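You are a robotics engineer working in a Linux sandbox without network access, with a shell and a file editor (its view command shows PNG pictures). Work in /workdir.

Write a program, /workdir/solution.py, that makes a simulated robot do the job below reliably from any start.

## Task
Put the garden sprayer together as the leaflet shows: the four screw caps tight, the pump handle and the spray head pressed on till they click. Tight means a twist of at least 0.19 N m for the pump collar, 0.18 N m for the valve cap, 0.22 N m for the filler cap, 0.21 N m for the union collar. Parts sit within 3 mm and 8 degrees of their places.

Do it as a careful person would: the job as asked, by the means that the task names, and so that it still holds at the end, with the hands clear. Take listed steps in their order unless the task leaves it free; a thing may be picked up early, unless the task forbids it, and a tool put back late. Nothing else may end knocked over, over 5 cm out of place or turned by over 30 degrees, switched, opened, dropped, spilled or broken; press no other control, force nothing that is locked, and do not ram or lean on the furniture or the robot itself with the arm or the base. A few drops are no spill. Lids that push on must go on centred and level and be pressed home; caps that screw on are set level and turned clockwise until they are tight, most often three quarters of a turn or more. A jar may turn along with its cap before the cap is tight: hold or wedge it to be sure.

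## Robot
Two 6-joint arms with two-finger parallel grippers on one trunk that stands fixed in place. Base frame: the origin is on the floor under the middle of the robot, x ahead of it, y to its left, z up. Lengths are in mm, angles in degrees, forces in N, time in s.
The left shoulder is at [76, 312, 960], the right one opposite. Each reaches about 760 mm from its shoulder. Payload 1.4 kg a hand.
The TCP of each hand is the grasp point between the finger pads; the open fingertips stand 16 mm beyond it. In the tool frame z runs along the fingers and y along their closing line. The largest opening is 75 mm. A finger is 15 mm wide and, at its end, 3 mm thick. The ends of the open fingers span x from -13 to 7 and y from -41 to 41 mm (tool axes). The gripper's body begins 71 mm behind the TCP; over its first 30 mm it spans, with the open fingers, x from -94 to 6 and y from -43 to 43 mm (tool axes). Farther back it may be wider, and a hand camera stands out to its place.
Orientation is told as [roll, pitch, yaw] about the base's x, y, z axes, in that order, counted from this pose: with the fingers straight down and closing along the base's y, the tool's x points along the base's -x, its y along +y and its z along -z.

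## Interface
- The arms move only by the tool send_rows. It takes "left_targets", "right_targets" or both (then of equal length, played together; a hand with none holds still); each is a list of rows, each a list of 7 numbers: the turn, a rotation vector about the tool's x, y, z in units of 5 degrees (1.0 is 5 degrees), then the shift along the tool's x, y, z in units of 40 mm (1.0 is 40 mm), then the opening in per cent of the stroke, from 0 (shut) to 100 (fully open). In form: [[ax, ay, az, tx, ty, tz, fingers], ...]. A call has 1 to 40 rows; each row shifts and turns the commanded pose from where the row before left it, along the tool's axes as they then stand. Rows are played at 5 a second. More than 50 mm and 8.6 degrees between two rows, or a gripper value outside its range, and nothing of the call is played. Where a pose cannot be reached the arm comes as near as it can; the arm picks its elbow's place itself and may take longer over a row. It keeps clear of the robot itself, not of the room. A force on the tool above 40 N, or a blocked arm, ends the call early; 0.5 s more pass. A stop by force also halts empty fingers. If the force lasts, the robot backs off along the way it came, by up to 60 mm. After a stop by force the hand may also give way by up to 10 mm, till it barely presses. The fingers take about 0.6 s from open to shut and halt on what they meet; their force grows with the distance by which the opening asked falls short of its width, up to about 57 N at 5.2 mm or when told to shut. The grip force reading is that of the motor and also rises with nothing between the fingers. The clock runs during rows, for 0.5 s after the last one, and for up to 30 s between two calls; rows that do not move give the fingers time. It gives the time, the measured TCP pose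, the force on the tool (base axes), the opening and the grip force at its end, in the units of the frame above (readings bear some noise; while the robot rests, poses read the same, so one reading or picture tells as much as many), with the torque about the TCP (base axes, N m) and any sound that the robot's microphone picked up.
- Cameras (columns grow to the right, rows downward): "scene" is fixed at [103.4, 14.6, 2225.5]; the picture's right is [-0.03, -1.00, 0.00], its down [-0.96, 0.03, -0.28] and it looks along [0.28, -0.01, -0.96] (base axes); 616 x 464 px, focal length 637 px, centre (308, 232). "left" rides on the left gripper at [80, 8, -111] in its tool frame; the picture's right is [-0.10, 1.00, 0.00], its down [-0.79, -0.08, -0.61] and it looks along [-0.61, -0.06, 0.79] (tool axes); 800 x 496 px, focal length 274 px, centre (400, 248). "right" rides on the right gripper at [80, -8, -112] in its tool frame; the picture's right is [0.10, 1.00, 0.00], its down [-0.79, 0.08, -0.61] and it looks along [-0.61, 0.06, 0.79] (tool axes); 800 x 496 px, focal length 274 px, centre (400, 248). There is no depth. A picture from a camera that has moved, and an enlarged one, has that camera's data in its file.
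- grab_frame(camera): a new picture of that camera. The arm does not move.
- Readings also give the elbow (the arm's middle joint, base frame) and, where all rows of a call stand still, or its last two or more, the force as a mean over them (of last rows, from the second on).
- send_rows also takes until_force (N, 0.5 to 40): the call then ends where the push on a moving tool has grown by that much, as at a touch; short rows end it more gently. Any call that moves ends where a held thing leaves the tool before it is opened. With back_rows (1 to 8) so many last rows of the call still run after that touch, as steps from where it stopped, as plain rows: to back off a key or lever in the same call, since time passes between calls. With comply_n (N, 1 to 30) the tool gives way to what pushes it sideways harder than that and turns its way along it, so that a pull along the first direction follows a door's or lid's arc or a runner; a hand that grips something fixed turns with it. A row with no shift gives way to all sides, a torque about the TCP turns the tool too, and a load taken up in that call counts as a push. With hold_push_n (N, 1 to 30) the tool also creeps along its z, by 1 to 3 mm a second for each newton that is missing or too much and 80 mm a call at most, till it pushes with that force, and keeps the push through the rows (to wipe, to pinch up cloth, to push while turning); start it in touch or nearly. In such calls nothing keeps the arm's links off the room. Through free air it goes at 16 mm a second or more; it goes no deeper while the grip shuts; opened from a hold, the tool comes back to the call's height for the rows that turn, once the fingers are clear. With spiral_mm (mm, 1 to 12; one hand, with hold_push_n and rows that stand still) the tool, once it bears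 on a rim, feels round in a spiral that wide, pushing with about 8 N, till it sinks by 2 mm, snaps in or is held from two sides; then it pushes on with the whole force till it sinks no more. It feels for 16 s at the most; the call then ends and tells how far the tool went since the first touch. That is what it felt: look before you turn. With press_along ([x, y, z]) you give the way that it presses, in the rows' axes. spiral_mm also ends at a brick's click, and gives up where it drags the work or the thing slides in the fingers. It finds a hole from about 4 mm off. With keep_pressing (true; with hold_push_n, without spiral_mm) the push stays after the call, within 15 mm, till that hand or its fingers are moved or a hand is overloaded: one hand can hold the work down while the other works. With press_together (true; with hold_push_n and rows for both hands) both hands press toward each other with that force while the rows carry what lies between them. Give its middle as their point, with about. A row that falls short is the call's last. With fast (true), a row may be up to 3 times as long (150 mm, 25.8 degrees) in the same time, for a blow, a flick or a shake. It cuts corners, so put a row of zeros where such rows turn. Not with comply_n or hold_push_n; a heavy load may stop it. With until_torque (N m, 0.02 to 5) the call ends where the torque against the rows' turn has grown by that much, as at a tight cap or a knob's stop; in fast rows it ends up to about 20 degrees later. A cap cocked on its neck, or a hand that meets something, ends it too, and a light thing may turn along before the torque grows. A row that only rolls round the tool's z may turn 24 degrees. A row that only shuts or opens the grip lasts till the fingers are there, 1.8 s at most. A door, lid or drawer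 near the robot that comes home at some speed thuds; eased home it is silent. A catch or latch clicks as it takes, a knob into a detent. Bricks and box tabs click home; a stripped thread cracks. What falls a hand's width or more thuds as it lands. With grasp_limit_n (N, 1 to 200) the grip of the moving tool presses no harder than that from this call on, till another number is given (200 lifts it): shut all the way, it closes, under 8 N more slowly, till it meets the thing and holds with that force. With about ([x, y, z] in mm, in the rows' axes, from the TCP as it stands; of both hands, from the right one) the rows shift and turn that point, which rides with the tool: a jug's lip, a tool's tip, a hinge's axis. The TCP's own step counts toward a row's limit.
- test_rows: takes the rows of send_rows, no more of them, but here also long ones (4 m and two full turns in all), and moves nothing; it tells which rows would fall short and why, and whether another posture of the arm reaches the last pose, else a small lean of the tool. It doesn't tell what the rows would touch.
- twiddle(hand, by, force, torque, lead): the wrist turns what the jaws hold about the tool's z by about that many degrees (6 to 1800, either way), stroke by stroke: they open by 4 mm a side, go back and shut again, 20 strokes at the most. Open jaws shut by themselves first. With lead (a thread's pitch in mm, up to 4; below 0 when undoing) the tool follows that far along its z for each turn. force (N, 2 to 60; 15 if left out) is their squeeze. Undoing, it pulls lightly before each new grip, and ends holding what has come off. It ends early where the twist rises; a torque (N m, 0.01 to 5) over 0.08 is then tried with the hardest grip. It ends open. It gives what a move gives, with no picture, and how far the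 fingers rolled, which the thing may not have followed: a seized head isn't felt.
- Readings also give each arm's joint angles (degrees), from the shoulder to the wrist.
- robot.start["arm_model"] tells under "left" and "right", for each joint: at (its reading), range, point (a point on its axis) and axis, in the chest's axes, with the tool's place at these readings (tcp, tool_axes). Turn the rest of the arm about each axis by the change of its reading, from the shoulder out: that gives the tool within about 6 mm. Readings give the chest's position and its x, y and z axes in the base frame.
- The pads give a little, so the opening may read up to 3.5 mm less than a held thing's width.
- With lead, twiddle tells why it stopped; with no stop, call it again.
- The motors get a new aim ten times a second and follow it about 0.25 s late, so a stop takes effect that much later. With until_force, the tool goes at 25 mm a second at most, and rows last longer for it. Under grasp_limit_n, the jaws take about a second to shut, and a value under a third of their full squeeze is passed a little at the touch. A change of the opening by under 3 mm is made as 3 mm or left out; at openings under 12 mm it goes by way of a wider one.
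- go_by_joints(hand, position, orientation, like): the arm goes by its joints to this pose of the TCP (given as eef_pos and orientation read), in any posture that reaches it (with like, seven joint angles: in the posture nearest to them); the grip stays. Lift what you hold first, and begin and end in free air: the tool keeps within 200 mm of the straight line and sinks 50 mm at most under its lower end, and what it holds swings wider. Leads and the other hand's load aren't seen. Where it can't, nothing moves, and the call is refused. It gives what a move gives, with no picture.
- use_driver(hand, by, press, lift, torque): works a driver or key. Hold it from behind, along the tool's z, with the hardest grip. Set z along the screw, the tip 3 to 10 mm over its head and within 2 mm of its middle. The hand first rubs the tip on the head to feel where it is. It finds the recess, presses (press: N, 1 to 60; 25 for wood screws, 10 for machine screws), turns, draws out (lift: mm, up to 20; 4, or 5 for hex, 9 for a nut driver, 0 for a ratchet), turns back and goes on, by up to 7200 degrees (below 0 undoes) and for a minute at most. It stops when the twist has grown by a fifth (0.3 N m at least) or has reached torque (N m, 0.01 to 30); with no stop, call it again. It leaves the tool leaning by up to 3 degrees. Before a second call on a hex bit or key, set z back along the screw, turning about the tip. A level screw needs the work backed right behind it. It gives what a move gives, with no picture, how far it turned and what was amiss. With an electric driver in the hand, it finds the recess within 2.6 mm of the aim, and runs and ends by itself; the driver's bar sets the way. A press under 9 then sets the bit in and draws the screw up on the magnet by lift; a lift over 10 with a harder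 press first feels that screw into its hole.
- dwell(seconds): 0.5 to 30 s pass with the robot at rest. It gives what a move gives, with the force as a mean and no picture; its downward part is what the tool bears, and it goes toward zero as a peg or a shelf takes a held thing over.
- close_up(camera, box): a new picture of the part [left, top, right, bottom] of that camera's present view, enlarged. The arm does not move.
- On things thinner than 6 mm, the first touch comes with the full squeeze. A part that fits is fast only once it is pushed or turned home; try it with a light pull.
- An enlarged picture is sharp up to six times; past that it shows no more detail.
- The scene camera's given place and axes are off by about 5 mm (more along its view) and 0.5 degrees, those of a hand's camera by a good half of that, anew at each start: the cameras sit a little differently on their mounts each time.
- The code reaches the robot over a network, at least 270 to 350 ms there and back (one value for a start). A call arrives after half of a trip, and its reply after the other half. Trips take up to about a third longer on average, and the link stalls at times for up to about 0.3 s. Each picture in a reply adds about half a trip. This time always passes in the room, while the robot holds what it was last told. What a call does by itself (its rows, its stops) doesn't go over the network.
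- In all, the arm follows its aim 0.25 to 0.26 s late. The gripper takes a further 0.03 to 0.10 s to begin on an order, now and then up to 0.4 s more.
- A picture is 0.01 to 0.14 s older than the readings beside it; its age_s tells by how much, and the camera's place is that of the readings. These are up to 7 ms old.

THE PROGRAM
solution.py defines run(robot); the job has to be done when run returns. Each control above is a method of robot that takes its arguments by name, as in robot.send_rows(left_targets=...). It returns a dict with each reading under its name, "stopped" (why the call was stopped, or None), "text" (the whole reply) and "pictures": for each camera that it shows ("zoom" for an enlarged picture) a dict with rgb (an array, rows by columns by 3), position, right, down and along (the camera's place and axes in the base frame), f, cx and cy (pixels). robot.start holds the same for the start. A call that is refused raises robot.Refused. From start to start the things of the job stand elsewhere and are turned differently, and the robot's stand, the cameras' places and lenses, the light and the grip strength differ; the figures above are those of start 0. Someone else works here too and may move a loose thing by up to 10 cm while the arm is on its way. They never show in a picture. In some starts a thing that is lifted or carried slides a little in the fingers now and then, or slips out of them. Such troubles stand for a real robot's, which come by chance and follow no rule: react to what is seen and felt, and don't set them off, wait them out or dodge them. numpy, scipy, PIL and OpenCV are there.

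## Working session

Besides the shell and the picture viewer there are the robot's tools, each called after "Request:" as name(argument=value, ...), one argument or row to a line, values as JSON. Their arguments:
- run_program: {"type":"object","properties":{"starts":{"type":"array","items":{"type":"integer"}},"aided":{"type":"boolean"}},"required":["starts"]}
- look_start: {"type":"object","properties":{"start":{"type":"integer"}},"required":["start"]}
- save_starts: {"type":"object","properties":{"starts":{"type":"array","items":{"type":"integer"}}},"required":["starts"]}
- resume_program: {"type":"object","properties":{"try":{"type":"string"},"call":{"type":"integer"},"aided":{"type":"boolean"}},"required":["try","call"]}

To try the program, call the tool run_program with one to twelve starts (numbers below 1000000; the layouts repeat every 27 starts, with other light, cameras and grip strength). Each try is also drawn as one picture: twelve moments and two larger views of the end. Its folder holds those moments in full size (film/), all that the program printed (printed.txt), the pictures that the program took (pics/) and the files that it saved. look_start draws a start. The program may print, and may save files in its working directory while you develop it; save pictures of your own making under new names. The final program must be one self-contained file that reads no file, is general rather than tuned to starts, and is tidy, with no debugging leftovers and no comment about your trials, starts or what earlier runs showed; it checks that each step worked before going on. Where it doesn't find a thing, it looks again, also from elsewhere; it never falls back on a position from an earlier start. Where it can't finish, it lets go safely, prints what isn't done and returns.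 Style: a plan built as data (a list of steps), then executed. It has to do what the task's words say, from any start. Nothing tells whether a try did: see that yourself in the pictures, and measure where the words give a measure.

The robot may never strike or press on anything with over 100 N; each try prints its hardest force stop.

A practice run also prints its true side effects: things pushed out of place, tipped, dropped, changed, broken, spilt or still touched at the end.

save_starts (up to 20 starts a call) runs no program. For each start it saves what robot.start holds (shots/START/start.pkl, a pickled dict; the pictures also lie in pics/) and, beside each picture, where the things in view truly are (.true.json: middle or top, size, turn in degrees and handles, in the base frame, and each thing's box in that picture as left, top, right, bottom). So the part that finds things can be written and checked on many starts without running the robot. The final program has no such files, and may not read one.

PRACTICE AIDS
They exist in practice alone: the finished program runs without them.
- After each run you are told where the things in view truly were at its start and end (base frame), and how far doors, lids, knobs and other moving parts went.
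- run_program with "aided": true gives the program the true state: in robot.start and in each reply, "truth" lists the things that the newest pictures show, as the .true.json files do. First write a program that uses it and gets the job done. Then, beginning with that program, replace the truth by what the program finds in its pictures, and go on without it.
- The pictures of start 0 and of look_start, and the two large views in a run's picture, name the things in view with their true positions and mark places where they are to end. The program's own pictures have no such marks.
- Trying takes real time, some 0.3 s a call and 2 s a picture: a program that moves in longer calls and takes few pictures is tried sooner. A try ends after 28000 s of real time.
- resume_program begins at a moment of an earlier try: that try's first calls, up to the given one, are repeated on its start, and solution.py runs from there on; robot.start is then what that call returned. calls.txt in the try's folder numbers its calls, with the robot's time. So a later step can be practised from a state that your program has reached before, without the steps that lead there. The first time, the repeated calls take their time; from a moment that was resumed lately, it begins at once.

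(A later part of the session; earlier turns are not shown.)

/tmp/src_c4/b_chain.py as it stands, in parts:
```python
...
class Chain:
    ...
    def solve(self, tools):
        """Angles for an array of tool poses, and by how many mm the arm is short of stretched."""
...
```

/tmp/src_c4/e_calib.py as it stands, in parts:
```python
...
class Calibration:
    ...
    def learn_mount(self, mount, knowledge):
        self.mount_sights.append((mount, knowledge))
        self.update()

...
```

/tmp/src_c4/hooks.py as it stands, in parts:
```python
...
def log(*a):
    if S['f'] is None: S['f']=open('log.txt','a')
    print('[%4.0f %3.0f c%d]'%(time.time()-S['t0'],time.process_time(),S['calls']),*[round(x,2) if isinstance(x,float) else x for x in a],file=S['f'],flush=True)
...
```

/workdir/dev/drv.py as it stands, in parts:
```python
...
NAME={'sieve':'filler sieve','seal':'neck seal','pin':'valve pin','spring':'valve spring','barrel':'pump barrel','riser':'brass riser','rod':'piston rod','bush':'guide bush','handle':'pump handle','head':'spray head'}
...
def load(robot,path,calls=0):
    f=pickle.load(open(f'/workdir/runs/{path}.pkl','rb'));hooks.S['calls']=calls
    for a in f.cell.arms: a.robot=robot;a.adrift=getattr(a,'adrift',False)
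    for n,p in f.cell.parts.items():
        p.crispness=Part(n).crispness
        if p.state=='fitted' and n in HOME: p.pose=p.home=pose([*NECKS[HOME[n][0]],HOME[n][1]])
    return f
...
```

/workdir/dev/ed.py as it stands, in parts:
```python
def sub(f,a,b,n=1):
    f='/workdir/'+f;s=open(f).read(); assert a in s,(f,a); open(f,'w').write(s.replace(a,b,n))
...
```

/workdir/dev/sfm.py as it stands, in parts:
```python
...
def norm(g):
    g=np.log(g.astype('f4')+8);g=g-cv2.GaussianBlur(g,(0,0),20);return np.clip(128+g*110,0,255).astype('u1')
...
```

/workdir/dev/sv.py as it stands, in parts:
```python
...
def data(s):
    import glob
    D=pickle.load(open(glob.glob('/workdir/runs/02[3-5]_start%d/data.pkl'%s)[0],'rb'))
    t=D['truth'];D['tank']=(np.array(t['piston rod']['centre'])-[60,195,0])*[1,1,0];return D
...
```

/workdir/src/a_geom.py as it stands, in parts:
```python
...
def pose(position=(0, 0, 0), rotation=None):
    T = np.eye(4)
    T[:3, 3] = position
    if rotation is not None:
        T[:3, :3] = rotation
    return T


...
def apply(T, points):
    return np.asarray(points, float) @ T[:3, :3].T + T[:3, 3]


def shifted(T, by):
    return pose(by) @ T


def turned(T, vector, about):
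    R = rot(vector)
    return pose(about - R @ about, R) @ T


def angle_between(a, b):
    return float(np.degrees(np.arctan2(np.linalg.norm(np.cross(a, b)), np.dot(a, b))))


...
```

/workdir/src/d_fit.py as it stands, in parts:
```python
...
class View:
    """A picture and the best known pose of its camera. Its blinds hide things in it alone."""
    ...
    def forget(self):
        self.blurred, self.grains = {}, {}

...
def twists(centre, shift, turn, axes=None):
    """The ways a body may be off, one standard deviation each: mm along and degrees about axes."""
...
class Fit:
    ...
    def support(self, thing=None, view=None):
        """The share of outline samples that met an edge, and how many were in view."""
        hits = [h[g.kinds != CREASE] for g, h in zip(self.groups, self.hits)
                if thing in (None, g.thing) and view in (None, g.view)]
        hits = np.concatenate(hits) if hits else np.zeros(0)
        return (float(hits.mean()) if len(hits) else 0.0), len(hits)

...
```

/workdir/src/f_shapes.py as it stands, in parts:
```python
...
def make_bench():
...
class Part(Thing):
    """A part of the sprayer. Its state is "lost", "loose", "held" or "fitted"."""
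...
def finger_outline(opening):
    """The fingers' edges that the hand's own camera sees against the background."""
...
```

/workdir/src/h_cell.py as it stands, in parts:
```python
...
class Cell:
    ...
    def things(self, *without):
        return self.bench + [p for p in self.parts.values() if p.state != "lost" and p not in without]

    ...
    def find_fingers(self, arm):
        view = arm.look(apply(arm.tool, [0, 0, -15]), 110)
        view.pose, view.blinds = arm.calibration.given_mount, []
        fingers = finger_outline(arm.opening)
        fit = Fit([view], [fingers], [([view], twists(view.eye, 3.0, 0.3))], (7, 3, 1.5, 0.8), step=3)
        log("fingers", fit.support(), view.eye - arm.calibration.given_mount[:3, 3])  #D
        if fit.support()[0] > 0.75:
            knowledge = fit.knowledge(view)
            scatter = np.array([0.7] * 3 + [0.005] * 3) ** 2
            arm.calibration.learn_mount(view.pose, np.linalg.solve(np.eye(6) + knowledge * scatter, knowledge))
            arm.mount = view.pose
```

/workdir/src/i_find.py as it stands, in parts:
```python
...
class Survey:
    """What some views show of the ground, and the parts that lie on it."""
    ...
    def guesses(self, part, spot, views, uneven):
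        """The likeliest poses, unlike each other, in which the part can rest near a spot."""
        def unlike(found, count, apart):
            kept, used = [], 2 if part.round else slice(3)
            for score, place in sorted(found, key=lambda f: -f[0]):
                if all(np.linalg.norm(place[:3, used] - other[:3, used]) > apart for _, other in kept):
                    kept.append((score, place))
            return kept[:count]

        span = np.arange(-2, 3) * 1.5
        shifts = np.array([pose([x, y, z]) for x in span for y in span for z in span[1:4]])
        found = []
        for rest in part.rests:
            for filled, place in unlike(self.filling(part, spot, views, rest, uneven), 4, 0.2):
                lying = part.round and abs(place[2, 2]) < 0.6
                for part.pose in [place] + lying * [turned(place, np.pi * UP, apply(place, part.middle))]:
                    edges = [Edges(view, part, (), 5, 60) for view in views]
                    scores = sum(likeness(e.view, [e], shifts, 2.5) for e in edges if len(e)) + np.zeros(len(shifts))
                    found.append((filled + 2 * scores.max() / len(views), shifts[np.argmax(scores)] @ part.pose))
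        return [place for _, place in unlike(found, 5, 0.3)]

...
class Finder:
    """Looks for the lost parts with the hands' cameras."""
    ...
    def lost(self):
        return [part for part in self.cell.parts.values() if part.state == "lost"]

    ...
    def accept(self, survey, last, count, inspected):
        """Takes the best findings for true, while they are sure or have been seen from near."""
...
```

```bash
cd /workdir; cat src/hooks.py dev/drv.py dev/sv.py dev/f1.py dev/f4.py dev/fake.py dev/lg.sh dev/ed.py; cat solution.py
```

```text
"""Development only: logging and overlays."""
import time, numpy as np, cv2, os
np.set_printoptions(precision=2, suppress=True, linewidth=220, legacy='1.25')
S=dict(t0=time.time(),n=0,calls=0,f=None,draw=True,data=[])
def log(*a):
    if S['f'] is None: S['f']=open('log.txt','a')
    print('[%4.0f %3.0f c%d]'%(time.time()-S['t0'],time.process_time(),S['calls']),*[round(x,2) if isinstance(x,float) else x for x in a],file=S['f'],flush=True)
def draw(fit,tag=''):
    if not S['draw']: return
    ims=[]
    for v in fit.views:
        im=(255*(v.rgb/255.)**.75).astype('u1')
        for g,h in zip(fit.groups,fit.hits):
            if g.view is v:
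                for p,k in zip(g.pixels.astype(int),h): im[max(p[1]-1,0):p[1]+1,max(p[0]-1,0):p[0]+1]=(0,255,0) if k else (255,0,255)
        ims.append(cv2.resize(im,(800,496)))
    ims+=[0*ims[0]]*(len(ims)%2 if len(ims)>1 else 0)
    im=ims[0] if len(ims)==1 else np.vstack([np.hstack(ims[i:i+2]) for i in range(0,len(ims),2)])
    os.makedirs('dbg',exist_ok=True);S['n']+=1
    cv2.imwrite('dbg/%03d.jpg'%S['n'],im[...,::-1],[cv2.IMWRITE_JPEG_QUALITY,88]);log('  pic',S['n'],tag)
class Counted:
    def __init__(s,r): s.r=r;s.start=r.start;s.Refused=r.Refused
    def __getattr__(s,n):
        f=getattr(s.r,n)
        def g(**k):
            S['calls']+=1;r=f(**k);S['last']=r
            odd=[l for l in r.get('text','').split('\n') if l and not l.startswith(('left_','right_','time_s','chest','left joints allow','right joints allow'))]
            if odd and n not in('close_up','grab_frame'): log('  TEXT',' | '.join(odd)[:400])
            return r
        return g
    def __getstate__(s): return {}
    def __setstate__(s,d): pass
import sys,pickle; sys.path.insert(0,'/workdir/src')
from k_skill import *
import hooks
from collections import namedtuple
NAME={'sieve':'filler sieve','seal':'neck seal','pin':'valve pin','spring':'valve spring','barrel':'pump barrel','riser':'brass riser','rod':'piston rod','bush':'guide bush','handle':'pump handle','head':'spray head'}
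Step=namedtuple('Step','part neck seat above gates')
HOME={'sieve':('filler',818.8),'seal':('pump',852),'pin':('valve',840.2),'dip tube':('union',769.3),'spring':('valve',846.2),'barrel':('pump',780.3),'riser':('union',858.4),'rod':('pump',784.3),'bush':('pump',865.1),'filler cap':('filler',842.4)}
def save(f,tag): pickle.dump(f,open(f'state_{tag}.pkl','wb'));log('SAVED',tag)
def load(robot,path,calls=0):
    f=pickle.load(open(f'/workdir/runs/{path}.pkl','rb'));hooks.S['calls']=calls
    for a in f.cell.arms: a.robot=robot;a.adrift=getattr(a,'adrift',False)
    for n,p in f.cell.parts.items():
        p.crispness=Part(n).crispness
        if p.state=='fitted' and n in HOME: p.pose=p.home=pose([*NECKS[HOME[n][0]],HOME[n][1]])
    return f
def seeded(robot):
    f=Fitter(robot);c=f.cell
    for a in c.arms: c.park(a)
    for a in c.arms: c.calibrate(a);c.park(a)
    tr={t['name']:t for t in robot.start['truth']};tank=np.array(tr['piston rod']['centre'])-[60,195,0];tank[2]=0
    for n,p in c.parts.items():
        t=tr[NAME.get(n,n)];p.state='loose';p.pose=pose(np.array(t['centre'])-tank-p.middle)
        if n!='head': p.pose[2,3]=762
    c.unseen=None;f.tank=tank
    return f
def finish(f,arm,put,step):
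    part=arm.load;f.let_go(arm,put);part.state='fitted'
    fit=f.watch(part,step.neck,[(part,twists(part.centre,[1,1,2.5],[2,2,0]))]);part.known=True
    log('  LEFT',fit.support(part),part.pose[:3,3]-[*NECKS[step.neck],0],part.axis)
def probe(f,arm,step,spot,n=5,d=2.0):
    T=f.upright_at(arm,spot,arm.load.pose[2,3])
    for k in range(1,n+1):
        G=shifted(T,-UP*d*k);arm.slide(G,2,touching=True);e=(arm.tool-G)[:3,3];log('  probe',arm.load.pose[2,3],'short',e,'F',arm.force)
        if e[2]>3.5: break
    f.sight(arm,step,None)
    arm.slide(arm.tool,2,touching=True)
def truth(f,name):
    r=hooks.S['last'];tr={t['name']:t for t in r.get('truth',[])};t=tr.get(NAME.get(name,name))
    if t is None: log('  TRUTH none');return
    log('  TRUTH',name,np.array(t['centre'])-f.tank,{k:v for k,v in t.items() if k not in('name','centre','box','size')})
def tq(arm,spot):
    r=arm.tool[:3,3]-spot;return arm.moment[2]+np.cross(r,arm.force)[2]/1000
def tr1(f,name):
    t={t['name']:t for t in hooks.S['last'].get('truth',[])}.get(NAME.get(name,name))
    return t and (np.array(t['centre'])-f.tank,t['yaw'],t['tilt'],t['foot_top_z'][0])
import sys,pickle; sys.path.insert(0,'/workdir/dev')
from drv import *
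def data(s):
    import glob
    D=pickle.load(open(glob.glob('/workdir/runs/02[3-5]_start%d/data.pkl'%s)[0],'rb'))
    t=D['truth'];D['tank']=(np.array(t['piston rod']['centre'])-[60,195,0])*[1,1,0];return D
if __name__=='__main__':
    D=data(int(sys.argv[1]));ims=[cv2.resize(v.rgb,(600,372),interpolation=cv2.INTER_AREA) for v in D['views']];ims+=[0*ims[0]]*(-len(ims)%3)
    cv2.imwrite('/tmp/a.jpg',np.vstack([np.hstack(ims[i:i+3]) for i in range(0,len(ims),3)])[...,::-1],[1,90])
from sv import *
from i_find import *
import time
def tp(D,n):
    t=D['truth'][NAME.get(n,n)];return np.array(t['centre'])-D['tank'],t['tilt']
def go(s,names,verbose=True):
    D=data(s);bench=make_bench();G=Ground(bench);sv=Survey(G,bench);t0=time.time()
    for v in D['views']: v.forget();sv.add(v)
    print(s,'add',round(time.time()-t0,1))
    for n in names:
        p=Part(n);t0=time.time();c,tilt=tp(D,n)
        taken=np.zeros(len(G.points),bool)
        F=sorted(sv.findings(p,taken,3),key=lambda f:-f.evidence);row=[]
        for f in F[:3]:
            p.pose=f.pose;row.append('%.0f s%.2f c%.2f v%d d%.0f t%.0f'%(f.evidence,f.support,f.colour,f.views,np.linalg.norm(p.centre-c),angle_between(p.axis,UP)))
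        print(' %-12s t%3d'%(n,tilt),'%4.1fs'%(time.time()-t0),len(F),' | '.join(row))
    return sv
if __name__=='__main__':
    for s in sys.argv[1].split(','): go(int(s),sys.argv[2].split(',') if len(sys.argv)>2 else list(OUTLINES))
from f1 import *
rows=[]
for a in sys.argv[1:]:
    s,n=a.split(':');s=int(s)
    D=data(s);bench=make_bench();G=Ground(bench);sv=Survey(G,bench)
    for v in D['views']: v.forget();sv.add(v)
    p=Part(n);c,tilt=tp(D,n);taken=~G.near(c,60)
    spot=sv.spots(p,taken,1)[0];print(a,spot,c)
    F=sorted(sv.findings(p,taken,1),key=lambda f:-f.evidence);print([(round(f.evidence),round(f.support,2)) for f in F]);p.pose=F[0].pose
    ims=[]
    for v in sv.views_of(p,spot):
        k=220/max(v.rgb.shape[:2]);im=cv2.resize(v.rgb,None,fx=k,fy=k)
        for q in Edges(v,p,(),3).pixels*k: im[min(int(q[1]),im.shape[0]-1),min(int(q[0]),im.shape[1]-1)]=(0,255,255)
        for x in (im,cv2.cvtColor(cv2.resize((v.tint*255).astype('u1'),im.shape[1::-1]),8)):
            t=np.zeros((220,220,3),'u1');t[:x.shape[0],:x.shape[1]]=x;ims.append(t)
    rows.append(np.hstack(ims+[0*ims[0]]*(8-len(ims))))
cv2.imwrite('/tmp/a.png',np.vstack(rows)[...,::-1])
"""A kinematic stand-in for the robot with black pictures, to catch plain errors."""
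import sys,pickle,json;sys.path.insert(0,'/workdir/src')
from g_arm import *
class Fake:
    Refused=type('Refused',(Exception,),{})
    def __init__(s,n):
        s.start=pickle.load(open(f'/workdir/shots/{n}/start.pkl','rb'));s.r=dict(s.start,stopped=None,text='')
        T={}
        for k in('scene','left','right'):
            j=json.load(open(f'/workdir/shots/{n}/pics/000_{k}.true.json'))
            for t in(j if isinstance(j,list) else j['things']):T[t['name']]=t
        s.start['truth']=list(T.values())
    def send_rows(s,**k):
        for h in('left','right'):
            if h+'_targets' in k:
                T=pose(s.r[h+'_eef_pos'],Rotation.from_euler('xyz',s.r[h+'_orientation'],degrees=True).as_matrix()@TOOL_DOWN)
                assert len(k[h+'_targets'])<=40
                for r in k[h+'_targets']:
                    r=np.array(r);assert np.linalg.norm(r[3:6])*40<50 and np.linalg.norm(r[:3])*5<8.6
                    T=T@pose(r[3:6]*40,rot(np.radians(r[:3]*5)))
                s.r[h+'_eef_pos']=T[:3,3];s.r[h+'_orientation']=Rotation.from_matrix(T[:3,:3]@TOOL_DOWN).as_euler('xyz',degrees=True);s.r[h+'_gripper_width']=r[6]*.75
        return dict(s.r)
    def grab_frame(s,camera): p=dict(s.start['pictures'][camera]);p['rgb']=0*p['rgb'];return dict(pictures={camera:p})
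    def close_up(s,camera,box):
        p=dict(s.start['pictures'][camera]);z=p['rgb'].shape[1]/(box[2]-box[0]);p.update(rgb=0*p['rgb'],f=p['f']*z,cx=(p['cx']-box[0])*z,cy=(p['cy']-box[1])*z);return dict(pictures={"zoom":p},truth=[])
if __name__=='__main__':
    import os;os.makedirs('/tmp/fk',exist_ok=True);os.chdir('/tmp/fk');os.system('rm -f log.txt');sys.path.insert(0,'/workdir')
    import solution,hooks,d_fit;hooks.S['draw']=False
    Arm.BANDS=np.zeros(6);Arm.PLAY=np.zeros(6);d_fit.Fit.support=lambda s,*a,**k:(.9,100)
    import k_skill
    def close(self,arm,part,width,*a,**k): arm.grip(width)
    k_skill.Fitter.close=close
    solution.run(Fake(int(sys.argv[1])))
#!/bin/bash
# lg.sh RUN [from-pattern]
f=$(ls -d /workdir/runs/$1*/log.txt | head -1)
grep -v "travel.*\(None\|False\)$\|calibrate\|fingers (" $f | sed -E 's/([0-9]\.[0-9]{2})[0-9]+/\1/g; s/^\[ *[0-9]+ +[0-9]+ (c[0-9]+)\]/\1/; s/ +/ /g; s/\[ /[/g' | awk '/ pic [0-9]+ *$/{p=$3;next}{print $0 (p?" #" p:"");p=""}' | sed -n "/${2:-.}/,\$p" | cut -c1-${3:-200}
def sub(f,a,b,n=1):
    f='/workdir/'+f;s=open(f).read(); assert a in s,(f,a); open(f,'w').write(s.replace(a,b,n))
def cut(f,a,b,new):
    f='/workdir/'+f;s=open(f).read();i=s.index(a);j=s.index(b,i) if b else len(s);open(f,'w').write(s[:i]+new+s[j:])
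import sys; sys.path.insert(0,'/workdir/dev')
from drv import *
def run(robot):
    robot=hooks.Counted(robot);hooks.S['draw']=False
    f=Fitter(robot);c=f.cell;views=[];truth={t['name']:t for t in robot.start['truth']}
    for a in c.arms: c.park(a)
    for a,s in zip(c.arms,(1,-1)):
        views+=c.calibrate(a)
        for x,y in ((-130,110),(-110,310),(50,300)):
            v=c.scan(a,np.array([x,s*y,775.]),320,views)
            truth.update({t['name']:t for t in hooks.S['last'].get('truth',[])})
            if v: views.append(v)
        c.park(a)
    for v in views: v.blurred={}
    pickle.dump(dict(views=views,truth=truth,f=f),open('data.pkl','wb'))
```

```bash
cd /workdir; ls runs | tail -15; ls runs/023_start80/pics | head -40; grep -h fingers runs/023_start*/log.txt | cut -c1-100; cat runs/023_start80/pics/$(ls runs/023_start80/pics | grep json | sed -n 5p)
```

```text
020_start1
021_start1
022_start5
023_start54
023_start58
023_start59
023_start64
023_start71
023_start72
023_start73
023_start75
023_start76
023_start77
023_start78
023_start80
000_left.json
000_left.png
000_right.json
000_right.png
000_scene.json
000_scene.png
008_zoom.json
008_zoom.png
009_zoom.json
009_zoom.png
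012_zoom.json
012_zoom.png
015_zoom.json
015_zoom.png
017_zoom.json
017_zoom.png
020_zoom.json
020_zoom.png
023_zoom.json
023_zoom.png
027_zoom.json
027_zoom.png
028_zoom.json
028_zoom.png
031_zoom.json
031_zoom.png
032_zoom.json
032_zoom.png
035_zoom.json
035_zoom.png
036_zoom.json
036_zoom.png
039_zoom.json
039_zoom.png
040_zoom.json
040_zoom.png
043_zoom.json
043_zoom.png
044_zoom.json
044_zoom.png
[  20   7 c6] fingers (0.9816176470588235, 272) [ 1.15 -3.04 -8.09]
[  44   9 c20] fingers (0.9779411764705882, 272) [1.51 1.76 3.78]
[  22   6 c6] fingers (0.9664179104477612, 268) [-1.03 -5.46 -0.16]
[  40   8 c20] fingers (0.9742647058823529, 272) [-2.3   1.33  4.58]
[   7   1 c6] fingers (0.9889705882352942, 272) [ 1.81 -2.62 -0.73]
[  30   3 c20] fingers (0.9852941176470589, 272) [ 2.71  1.59 -0.23]
[  17   7 c6] fingers (0.9816176470588235, 272) [-2.75 -2.59  2.06]
[  42   9 c20] fingers (0.9632352941176471, 272) [ 1.78  1.19 -2.15]
[  24   6 c6] fingers (0.9852941176470589, 272) [ 3.1   0.33 -3.29]
[  44   9 c20] fingers (0.9963235294117647, 272) [ 1.65  2.54 -3.86]
[  19   7 c6] fingers (0.9852941176470589, 272) [-0.57  1.49 -3.36]
[  44   9 c21] fingers (1.0, 272) [ 0.3   3.14 -0.17]
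[  18   6 c6] fingers (0.9816176470588235, 272) [ 1.92  0.44 -4.3 ]
[  40   9 c20] fingers (0.9558823529411765, 272) [-0.48  2.04 -1.99]
[  17   6 c6] fingers (0.9926470588235294, 272) [ 0.5  -2.01  0.44]
[  39   9 c20] fingers (0.9779411764705882, 272) [ 1.5  -0.51  2.74]
[   8   1 c6] fingers (0.9742647058823529, 272) [ 1.87 -0.69 -2.35]
[  28   3 c20] fingers (0.9852941176470589, 272) [-0.57 -1.08  3.05]
[  22   7 c6] fingers (0.9852941176470589, 272) [-4.24 -1.77  2.5 ]
[  42   9 c20] fingers (0.9926470588235294, 272) [ 4.75  2.19 -5.66]
[   8   1 c6] fingers (1.0, 272) [ 4.11 -1.24 -3.07]
[  29   4 c20] fingers (0.9852941176470589, 272) [ 2.71  2.64 -0.67]
[  15   6 c6] fingers (0.9816176470588235, 272) [ 2.18 -1.66  2.58]
[  39   9 c20] fingers (0.5592592592592592, 270) [-2.5  -0.58  7.98]
[  44  10 c23] fingers (0.5239852398523985, 271) [-1.45 -1.49  7.46]
[  50  10 c26] fingers (0.5592592592592592, 270) [-2.34 -0.78  7.72]
[  55  11 c29] fingers (0.5419847328244275, 262) [-4.21 -0.12 11.29]
[  62  12 c32] fingers (0.6268656716417911, 268) [-2.98 -0.47  8.71]
[  66  13 c35] fingers (0.6113207547169811, 265) [-3.66 -0.18  9.62]
[  71  13 c38] fingers (0.9889705882352942, 272) [ 6.4  -3.29 -4.86]
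{"position": [338.6, 128.8, 1061.7], "right": [-0.119, 0.9517, -0.2832], "down": [0.4506, 0.3059, 0.8387], "along": [0.8848, -0.0279, -0.4652], "f": 321.9, "cx": 461.7, "cy": 291.3, "age_s": 0.035}
```

```bash
cd /workdir/dev; cat > /tmp/e.py <<'E'
from ed import *
sub('src/h_cell.py','''        view.pose, view.blinds = arm.calibration.given_mount, []
        fingers = finger_outline(arm.opening)
        fit = Fit([view], [fingers], [([view], twists(view.eye, 3.0, 0.3))], (7, 3, 1.5, 0.8), step=3)
        log("fingers", fit.support(), view.eye - arm.calibration.given_mount[:3, 3])  #D
        if fit.support()[0] > 0.75:
            knowledge = fit.knowledge(view)
            scatter = np.array([0.7] * 3 + [0.005] * 3) ** 2
            arm.calibration.learn_mount(view.pose, np.linalg.solve(np.eye(6) + knowledge * scatter, knowledge))
            arm.mount = view.pose
''','''        view.blinds, fingers = [], finger_outline(arm.opening)
        for shift in [np.zeros(3), *(4 * self.random.normal(size=(20, 3)))]:
            view.pose = shifted(arm.calibration.given_mount, shift)
            fit = Fit([view], [fingers], [([view], twists(view.eye, 3.0, 0.3))], (7, 3, 1.5, 0.8), step=3)
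            log("fingers", fit.support(), view.eye - arm.calibration.given_mount[:3, 3])  #D
            if fit.support()[0] > 0.85:
                knowledge, scatter = fit.knowledge(view), np.array([0.7] * 3 + [0.005] * 3) ** 2
                arm.calibration.learn_mount(view.pose, np.linalg.solve(np.eye(6) + knowledge * scatter, knowledge))
                arm.mount = view.pose
                return
''')
E
PYTHONPATH=. python /tmp/e.py
cat > /tmp/t.py <<'E'
import sys;sys.path.insert(0,'/workdir/dev')
from sv import *
import json,os
os.chdir('/tmp')
D=data(80);arm=D['f'].cell.arms[1]
for n in (27,31,35,39):
    j=json.load(open(f'/workdir/runs/023_start80/pics/{n:03d}_zoom.json'));j['rgb']=cv2.imread(f'/workdir/runs/023_start80/pics/{n:03d}_zoom.png')[...,::-1]
    v=View(j,None);r=np.random.default_rng(n);out=[]
    for shift in [np.zeros(3),*(4*r.normal(size=(10,3)))]:
        v.pose=shifted(arm.calibration.given_mount,shift)
        fit=Fit([v],[finger_outline(74.9)],[([v],twists(v.eye,3.0,0.3))],(7,3,1.5,.8),step=3)
        out.append(round(fit.support()[0],2))
        if out[-1]>.85: off=v.eye-arm.calibration.given_mount[:3,3]
    print(n,j['f'],out,off)
E
python /tmp/t.py
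```

```text
27 567.9 [0.57, 0.4, 0.62, 0.35, 0.54, 0.61, 0.4, 0.98, 0.57, 0.3, 0.98] [ 6.26 -3.39 -4.62]
31 567.9 [0.52, 0.53, 0.53, 0.99, 0.6, 0.52, 0.47, 0.99, 0.99, 0.99, 0.52] [ 6.29 -3.19 -4.76]
35 567.9 [0.56, 0.56, 0.21, 0.55, 1.0, 0.99, 0.99, 1.0, 1.0, 0.99, 0.56] [ 6.23 -3.47 -4.63]
39 567.9 [0.54, 0.54, 0.95, 0.22, 0.55, 0.95, 0.4, 0.55, 0.54, 0.95, 0.95] [ 6.24 -3.28 -4.74]
```

```bash
cd /workdir/dev; cat > f1.py <<'E'
from sv import *
import time,os
def tp(D,n):
    t=D['truth'][NAME.get(n,n)];return np.array(t['centre'])-D['tank'],t['tilt']
def go(s):
    D=data(s);c=D['f'].cell;c.parts={n:Part(n) for n in OUTLINES};c.bench=make_bench();F=Finder(c);sv=Survey(F.ground,c.things());t0=time.time()
    for v in D['views']: v.forget();v.heed=1.0;sv.add(v)
    last={part:[pose(STANDS[name]) for name in STANDS if name==part.name] for part in F.lost()}
    F.accept(sv,last,0,[]);F.accept(sv,last,3,[]);row=[]
    for n,p in c.parts.items():
        ce,tilt=tp(D,n)
        if p.state=='lost': row.append(n+':LOST')
        else:
            d=np.linalg.norm(p.centre-ce);a=angle_between(p.axis,UP);da=min(abs(a-tilt),abs(180-a-tilt) if p.reversible else 999)
            if d>2 or da>3: row.append('%s:d%.1f t%.0f/%.0f'%(n,d,a,tilt))
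    print(s,'%.0fs'%(time.time()-t0),' | '.join(row),flush=True)
if __name__=='__main__':
    os.chdir('/tmp')
    for s in sys.argv[1].split(','): go(int(s))
E
rm -f /tmp/log.txt; (python f1.py 54,58,59,64,71,72 & python f1.py 73,75,76,77,78,80; wait)
```

```text
Traceback (most recent call last):
  File "/workdir/dev/f1.py", line 19, in <module>
    for s in sys.argv[1].split(','): go(int(s))
                                     ~~^^^^^^^^
  File "/workdir/dev/f1.py", line 9, in go
    F.accept(sv,last,0,[]);F.accept(sv,last,3,[]);row=[]
                           ~~~~~~~~^^^^^^^^^^^^^^
  File "/workdir/src/i_find.py", line 310, in accept
    findings += survey.findings(part, last[part], spots + survey.spots(part, taken, count))
                ~~~~~~~~~~~~~~~^^^^^^^^^^^^^^^^^^^^^^^^^^^^^^^^^^^^^^^^^^^^^^^^^^^^^^^^^^^^
  File "/workdir/src/i_find.py", line 215, in findings
    for place in self.guesses(part, spot, views, uneven) if views else ():
                 ~~~~~~~~~~~~^^^^^^^^^^^^^^^^^^^^^^^^^^^
  File "/workdir/src/i_find.py", line 181, in guesses
    for part.pose in [place] + lying * [turned(place, np.pi * UP, apply(place, part.middle))]:
                               ~~~~~~^~~~~~~~~~~~~~~~~~~~~~~~~~~~~~~~~~~~~~~~~~~~~~~~~~~~~~~~
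TypeError: can't multiply sequence by non-int of type 'numpy.bool'
Traceback (most recent call last):
  File "/workdir/dev/f1.py", line 19, in <module>
    for s in sys.argv[1].split(','): go(int(s))
                                     ~~^^^^^^^^
  File "/workdir/dev/f1.py", line 9, in go
    F.accept(sv,last,0,[]);F.accept(sv,last,3,[]);row=[]
                           ~~~~~~~~^^^^^^^^^^^^^^
  File "/workdir/src/i_find.py", line 310, in accept
    findings += survey.findings(part, last[part], spots + survey.spots(part, taken, count))
                ~~~~~~~~~~~~~~~^^^^^^^^^^^^^^^^^^^^^^^^^^^^^^^^^^^^^^^^^^^^^^^^^^^^^^^^^^^^
  File "/workdir/src/i_find.py", line 215, in findings
    for place in self.guesses(part, spot, views, uneven) if views else ():
                 ~~~~~~~~~~~~^^^^^^^^^^^^^^^^^^^^^^^^^^^
  File "/workdir/src/i_find.py", line 181, in guesses
    for part.pose in [place] + lying * [turned(place, np.pi * UP, apply(place, part.middle))]:
                               ~~~~~~^~~~~~~~~~~~~~~~~~~~~~~~~~~~~~~~~~~~~~~~~~~~~~~~~~~~~~~~
TypeError: can't multiply sequence by non-int of type 'numpy.bool'
```

```bash
cd /workdir/dev; python - <<'E'
from ed import *
sub('src/i_find.py','''                lying = part.round and abs(place[2, 2]) < 0.6
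                for part.pose in [place] + lying * [turned(place, np.pi * UP, apply(place, part.middle))]:
''','''                lying = part.round and abs(place[2, 2]) < 0.6
                for part.pose in [place] + ([turned(place, np.pi * UP, apply(place, part.middle))] if lying else []):
''')
E
rm -f /tmp/log.txt; export OMP_NUM_THREADS=1 OPENBLAS_NUM_THREADS=1; (python f1.py 54,58,59,64,71,72 & python f1.py 73,75,76,77,78,80; wait)
```

```text
73 20s spring:LOST | bush:LOST | filler cap:LOST | handle:LOST
54 28s seal:LOST | spring:LOST | filler cap:LOST | handle:LOST | head:LOST
75 18s seal:LOST | spring:LOST | bush:LOST
76 16s spring:LOST
58 27s seal:LOST | dip tube:LOST | spring:LOST | bush:LOST | valve cap:LOST
59 21s seal:LOST | spring:LOST | riser:LOST | bush:LOST | handle:LOST
77 28s seal:LOST | spring:LOST | riser:LOST | bush:LOST | filler cap:LOST | handle:LOST | head:LOST
64 16s seal:LOST | spring:LOST | valve cap:LOST | pump collar:d2.3 t20/20
78 16s pin:LOST | spring:LOST | valve cap:LOST
71 19s spring:LOST | bush:LOST | handle:LOST
80 21s spring:LOST | bush:LOST | valve cap:LOST | union collar:LOST
72 20s spring:LOST | valve cap:LOST | handle:LOST
```

```bash
cd /workdir; ls runs/015*; for r in 013 015 021; do echo "== $r"; cat runs/$r*/solution.py 2>/dev/null | tail -n +3 | cut -c1-260 | head -30; done
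```

```text
calls.txt
dbg
film
film.png
log.txt
pics
printed.txt
solution.py
state_barrel.pkl
state_bush.pkl
state_dip.pkl
state_pin.pkl
state_riser.pkl
state_rod.pkl
state_seal.pkl
state_spring.pkl
== 013
def run(robot):
    robot=hooks.Counted(robot)
    f=load(robot,'011_start1/state_cal',22);c=f.cell
    s=pickle.load(open('/workdir/shots/1/start.pkl','rb'));import json
    j=json.load(open('/workdir/shots/1/pics/000_scene.true.json'));tr={t['name']:t for t in(j if isinstance(j,list) else j['things'])}
    f.tank=(np.array(tr['piston rod']['centre'])-[60,195,0])*[1,1,0]
    for step,pr in((Step('sieve','filler',818.8,853,[(853,None)]),0),(Step('seal','pump',852,855,[(855,None)]),0),(Step('pin','valve',840.2,855,[(855,None)]),0),
                 (Step('dip tube','union',768.2,855,[(855,None)]),0),(Step('spring','valve',846.2,888.2,[(888.2,'pin'),(855,'pin')]),0),
                 (Step('barrel','pump',779.7,864,[(864,'seal'),(852,None)]),1),(Step('riser','union',857,867.2,[(867.2,'dip tube')]),1),
                 (Step('rod','pump',797,872.5,[(872.5,'barrel')]),1)):
        arm,put=f.bring(step)
        spot=f.lower(arm,step)
        arm.slide(f.upright_at(arm,spot,step.seat+1),5,touching=True)
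        if pr: probe(f,arm,step,spot,8 if step.part=='rod' else 4)
        finish(f,arm,put,step);truth(f,step.part);save(f,step.part.split()[0])
== 015
def run(robot):
    robot=hooks.Counted(robot)
    f=load(robot,'013_start1/state_sieve',47);c=f.cell
    for step,pr in((Step('seal','pump',852,855,[(855,None)]),0),(Step('pin','valve',840.2,855,[(855,None)]),0),
                 (Step('dip tube','union',769.4,855,[(855,None)]),0),(Step('spring','valve',846.2,888.2,[(888.2,'pin'),(855,'pin')]),0),
                 (Step('barrel','pump',779.8,864,[(864,'seal'),(852,None)]),1),(Step('riser','union',858.5,868.4,[(868.4,'dip tube')]),0),
                 (Step('rod','pump',783.8,872.6,[(872.6,'barrel')]),0),(Step('bush','pump',864.3,923.8,[(923.8,'rod'),(872.6,'barrel')]),1)):
        arm,put=f.bring(step)
        spot=f.lower(arm,step)
        arm.slide(f.upright_at(arm,spot,step.seat+(1 if step.part!='seal' else -.5)),5,touching=True)
        if pr: probe(f,arm,step,spot,3)
        finish(f,arm,put,step);truth(f,step.part);save(f,step.part.split()[0])
== 021
def run(robot):
    robot=hooks.Counted(robot)
    f=load(robot,'017_start1/state_s6',607);c=f.cell;arm,put=f.keep;hooks.S['tr']=lambda n:tr1(f,n)
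    arm.slide(shifted(arm.tool,put.back),7);c.parts['filler cap'].state='fitted';c.parts['filler cap'].known=True;c.parts['filler cap'].pose=pose([-30,76,842.4])
    arm.resync()
    for step in (Step('valve cap','valve',854,888.2,[(866.2,'pin')]),Step('union collar','union',853,920.7,[(892.3,'riser'),(868.4,'riser')]),Step('pump collar','pump',854,924.3,[(885.3,'rod'),(873.2,'barrel')])):
        part=c.parts[step.part];arm,put=f.bring(step);spot=f.lower(arm,step)
        arm.slide(f.upright_at(arm,spot,857),4,touching=True)
        probe(f,arm,step,spot,9,1.5);truth(f,step.part);f.keep=arm,put;save(f,'set'+step.neck)
        f.screw(arm,put,step);put.back=put.last.back
        finish(f,arm,put,step);truth(f,step.part);save(f,step.neck)
        pickle.dump(hooks.S['data'],open('data.pkl','wb'))
    step=Step('handle','pump',915,924.3,[(924.3,'rod')]);part=c.parts[step.part]
    arm,put=f.bring(step);spot=f.lower(arm,step);f.keep=arm,put;save(f,'sethandle');arm.grip(0,grasp_limit_n=200)
    T=f.upright_at(arm,spot,918)
    for k in range(1,16):
        G=shifted(T,-UP*2.5*k);st=arm.slide(G,2,touching=True);log('press',part.pose[:3,3],part.axis,'short',(arm.tool-G)[:3,3],arm.force,tr1(f,'handle'),[k for k in hooks.S['last'] if not k.startswith(('left','right','chest'))])
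        if st or arm.force[2]>33 or 'click' in arm.heard: break
    f.sight(arm,step,None);arm.slide(arm.tool,2,touching=True);finish(f,arm,put,step);truth(f,step.part);save(f,'handle')
    pickle.dump(hooks.S['data'],open('data.pkl','wb'))
```

```bash
cd /workdir; dev/lg.sh 015 . 170 | grep -v "approach\|orient\|travel" | head -50
```

```text
c47 seal right (42, 15.5, 8, 5.5) 0.52 0.77 [54.08 48.52 75.79 15.64 -3.82 4.05] [25.38 27.57 89.02 23.5 2.05 -2.38]
c51 look seal (0.98, 181) [0.35 0.49 0.13] nudge (3.50, 0.56) #1
c54 look seal (0.84, 124) [0.06 -0.4 -0. ] nudge (4.12, 0.52) #2
c54 at grasp [0.55 -0.31 -0.51 0.09 -0.59 -0.1 ]
c55 gripped 19.9 of 21.3
c60 sight (0.77, 221) None off [-1.96 -0.93 867.03] lean [0.23 -1.57] F [0.3 1.4 -1. ] hand [12.65 0.42 18.54] #3
c65 sight (0.81, 215) None off [0.14 -0.17 856.57] lean [0.17 0.15] F [0.5 0.5 1.5] hand [12.72 0.45 18.47] #4
c65 gate 855 0
c68 sight (0.80, 157) None off [-0.42 0.05 852.04] lean [-0.53 0.01] F [-1.4 -0.3 1.5] hand [12.96 0.52 18.54] #5
c73 LEFT (0.94, 171) [0.49 -0.08 851.93] [-0.01 -0. 1. ] #6
c73 TRUTH seal [0. 0. 858.] {'size': [41.0, 41.0, 12.0], 'yaw': -74.0, 'tilt': 0, 'foot_top_z': [852.0, 864.0]}
c73 SAVED seal
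c73 pin right (42, 31.0, 8, 25.0) 0.52 0.67 [42.45 32.68 101.48 6.03 3.96 -4.67] [31.35 42.2 64.11 33.7 -2. 1.95]
c77 look pin (0.93, 148) [-0.19 -0.61 0.24] nudge (1.87, 0.30) #7
c80 look pin (0.96, 94) [0.19 0.5 -0.36] nudge (1.54, 0.28) #8
c80 at grasp [-0.21 0.83 0.42 -0.12 -0.07 0.08]
c81 gripped 5.0 of 6
c86 sight (0.51, 125) None off [-3.99 -2.36 866.36] lean [-1.13 0.56] F [-3.3 -2.3 -0.4] hand [23.93 0.22 27.86] #9
c91 sight (0.44, 120) None off [0.15 -0.13 857.42] lean [-0.05 0.62] F [0. 1.2 0.4] hand [23.43 0.21 28.9 ] #10
c91 gate 855 0
c94 sight (0.64, 102) None off [0.35 0.11 854.27] lean [0.11 0.23] F [-6.1 -3.8 3.5] hand [22.94 0.25 29.64] #11
c97 sight (0.83, 108) None off [0.87 0.51 854.43] lean [1.01 -1.17] F [0.1 1.4 0.5] hand [22.57 0.26 30.55] #12
c100 sight (0.79, 111) None off [0.31 -0.32 858.93] lean [0.1 -0.46] F [-1. -0.4 1.2] hand [22.44 0.21 30.4 ] #13
c100 gate 855 1
c103 sight (0.93, 94) None off [1.16 0.38 853.71] lean [-0.04 0.22] F [-0.4 0.2 3.1] hand [22.46 0.22 30.4 ] #14
c109 sight (0.81, 111) None off [0.42 -0.14 857.27] lean [0.25 0.1 ] F [-0.7 0.5 0.1] hand [22.29 0.16 30.34] #15
c109 gate 855 2
c112 sight (0.95, 81) None off [0.28 -0.11 850.87] lean [0.12 -0.11] F [-0.1 -0.4 0.7] hand [22.5 0.2 30.41] #16
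c117 LEFT (0.95, 104) [0.15 -0.09 840.18] [-0. -0. 1.] #17
c117 TRUTH pin [43. 76. 864.] {'size': [15.0, 15.0, 48.0], 'yaw': 18.0, 'tilt': 0, 'foot_top_z': [840.0, 888.0]}
c117 SAVED pin
c117 dip tube right (42, 99.0, 8, 9.5) 0.52 0.56 [4.23 30.38 86.29 23.37 -3.94 4.1 ] [17.42 22.06 97.05 20.83 0.62 -0.95]
c121 look dip tube (0.78, 127) [-0.16 -0.2 0.35] nudge (0.96, 0.31) #18
c123 look dip tube (0.79, 89) [-0.25 0.02 -0.03] nudge (1.31, 0.21) #19
c123 at grasp [0.16 -0.21 0.65 -0.46 -0.22 0.32]
c124 gripped 21.0 of 22
c129 sight (0.73, 219) None off [-2.28 1.44 867.43] lean [-0.69 -0.41] F [2.7 0.9 0.5] hand [66.73 0.97 81.61] #20
c134 sight (0.71, 228) None off [0.67 -0.34 857.44] lean [0.02 0.08] F [0.1 0.1 0.4] hand [66.7 0.93 81.63] #21
c134 gate 855 0
c137 sight (0.76, 216) None off [-0.21 0.82 850.82] lean [0.02 0.13] F [0.7 -0.1 0.9] hand [66.83 0.9 81.76] #22
c142 LEFT (0.85, 129) [-0.14 -0.44 769.31] [-0. 0. 1.] #23
c142 TRUTH dip tube [0. -76. 818.] {'size': [22.0, 22.0, 99.0], 'yaw': -70.0, 'tilt': 0, 'foot_top_z': [769.0, 868.0]}
c142 SAVED dip
c142 spring left (50, 21.7, 8, 7.0) 0.57 0.65 [-5.42 31.49 114.59 -14.28 -9.76 7.04] [-33.27 38.74 75.7 16.41 3.87 -4.55]
c146 look spring (0.75, 124) [0.97 -1.04 -0.44] nudge (2.30, 0.39) #24
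c149 look spring (0.61, 98) [2.01 -1.13 0.27] nudge (5.58, 0.27) #25
c151 at grasp [-0.66 0.61 -0.36 0.04 0.28 0.08]
c152 gripped 11.2 of 12.4
c157 sight (0.48, 77) (0.95, 97) off [0.18 -0.52 899.61] lean [-0.53 0.34] F [-2.3 2. 0.2] hand [17.09 0.65 22.4 ] #26
c162 sight (0.57, 77) (0.98, 100) off [-0.55 -0.42 891.27] lean [0.82 0.78] F [-0.9 -0.3 1.9] hand [17.04 0.58 22.29] #27
```

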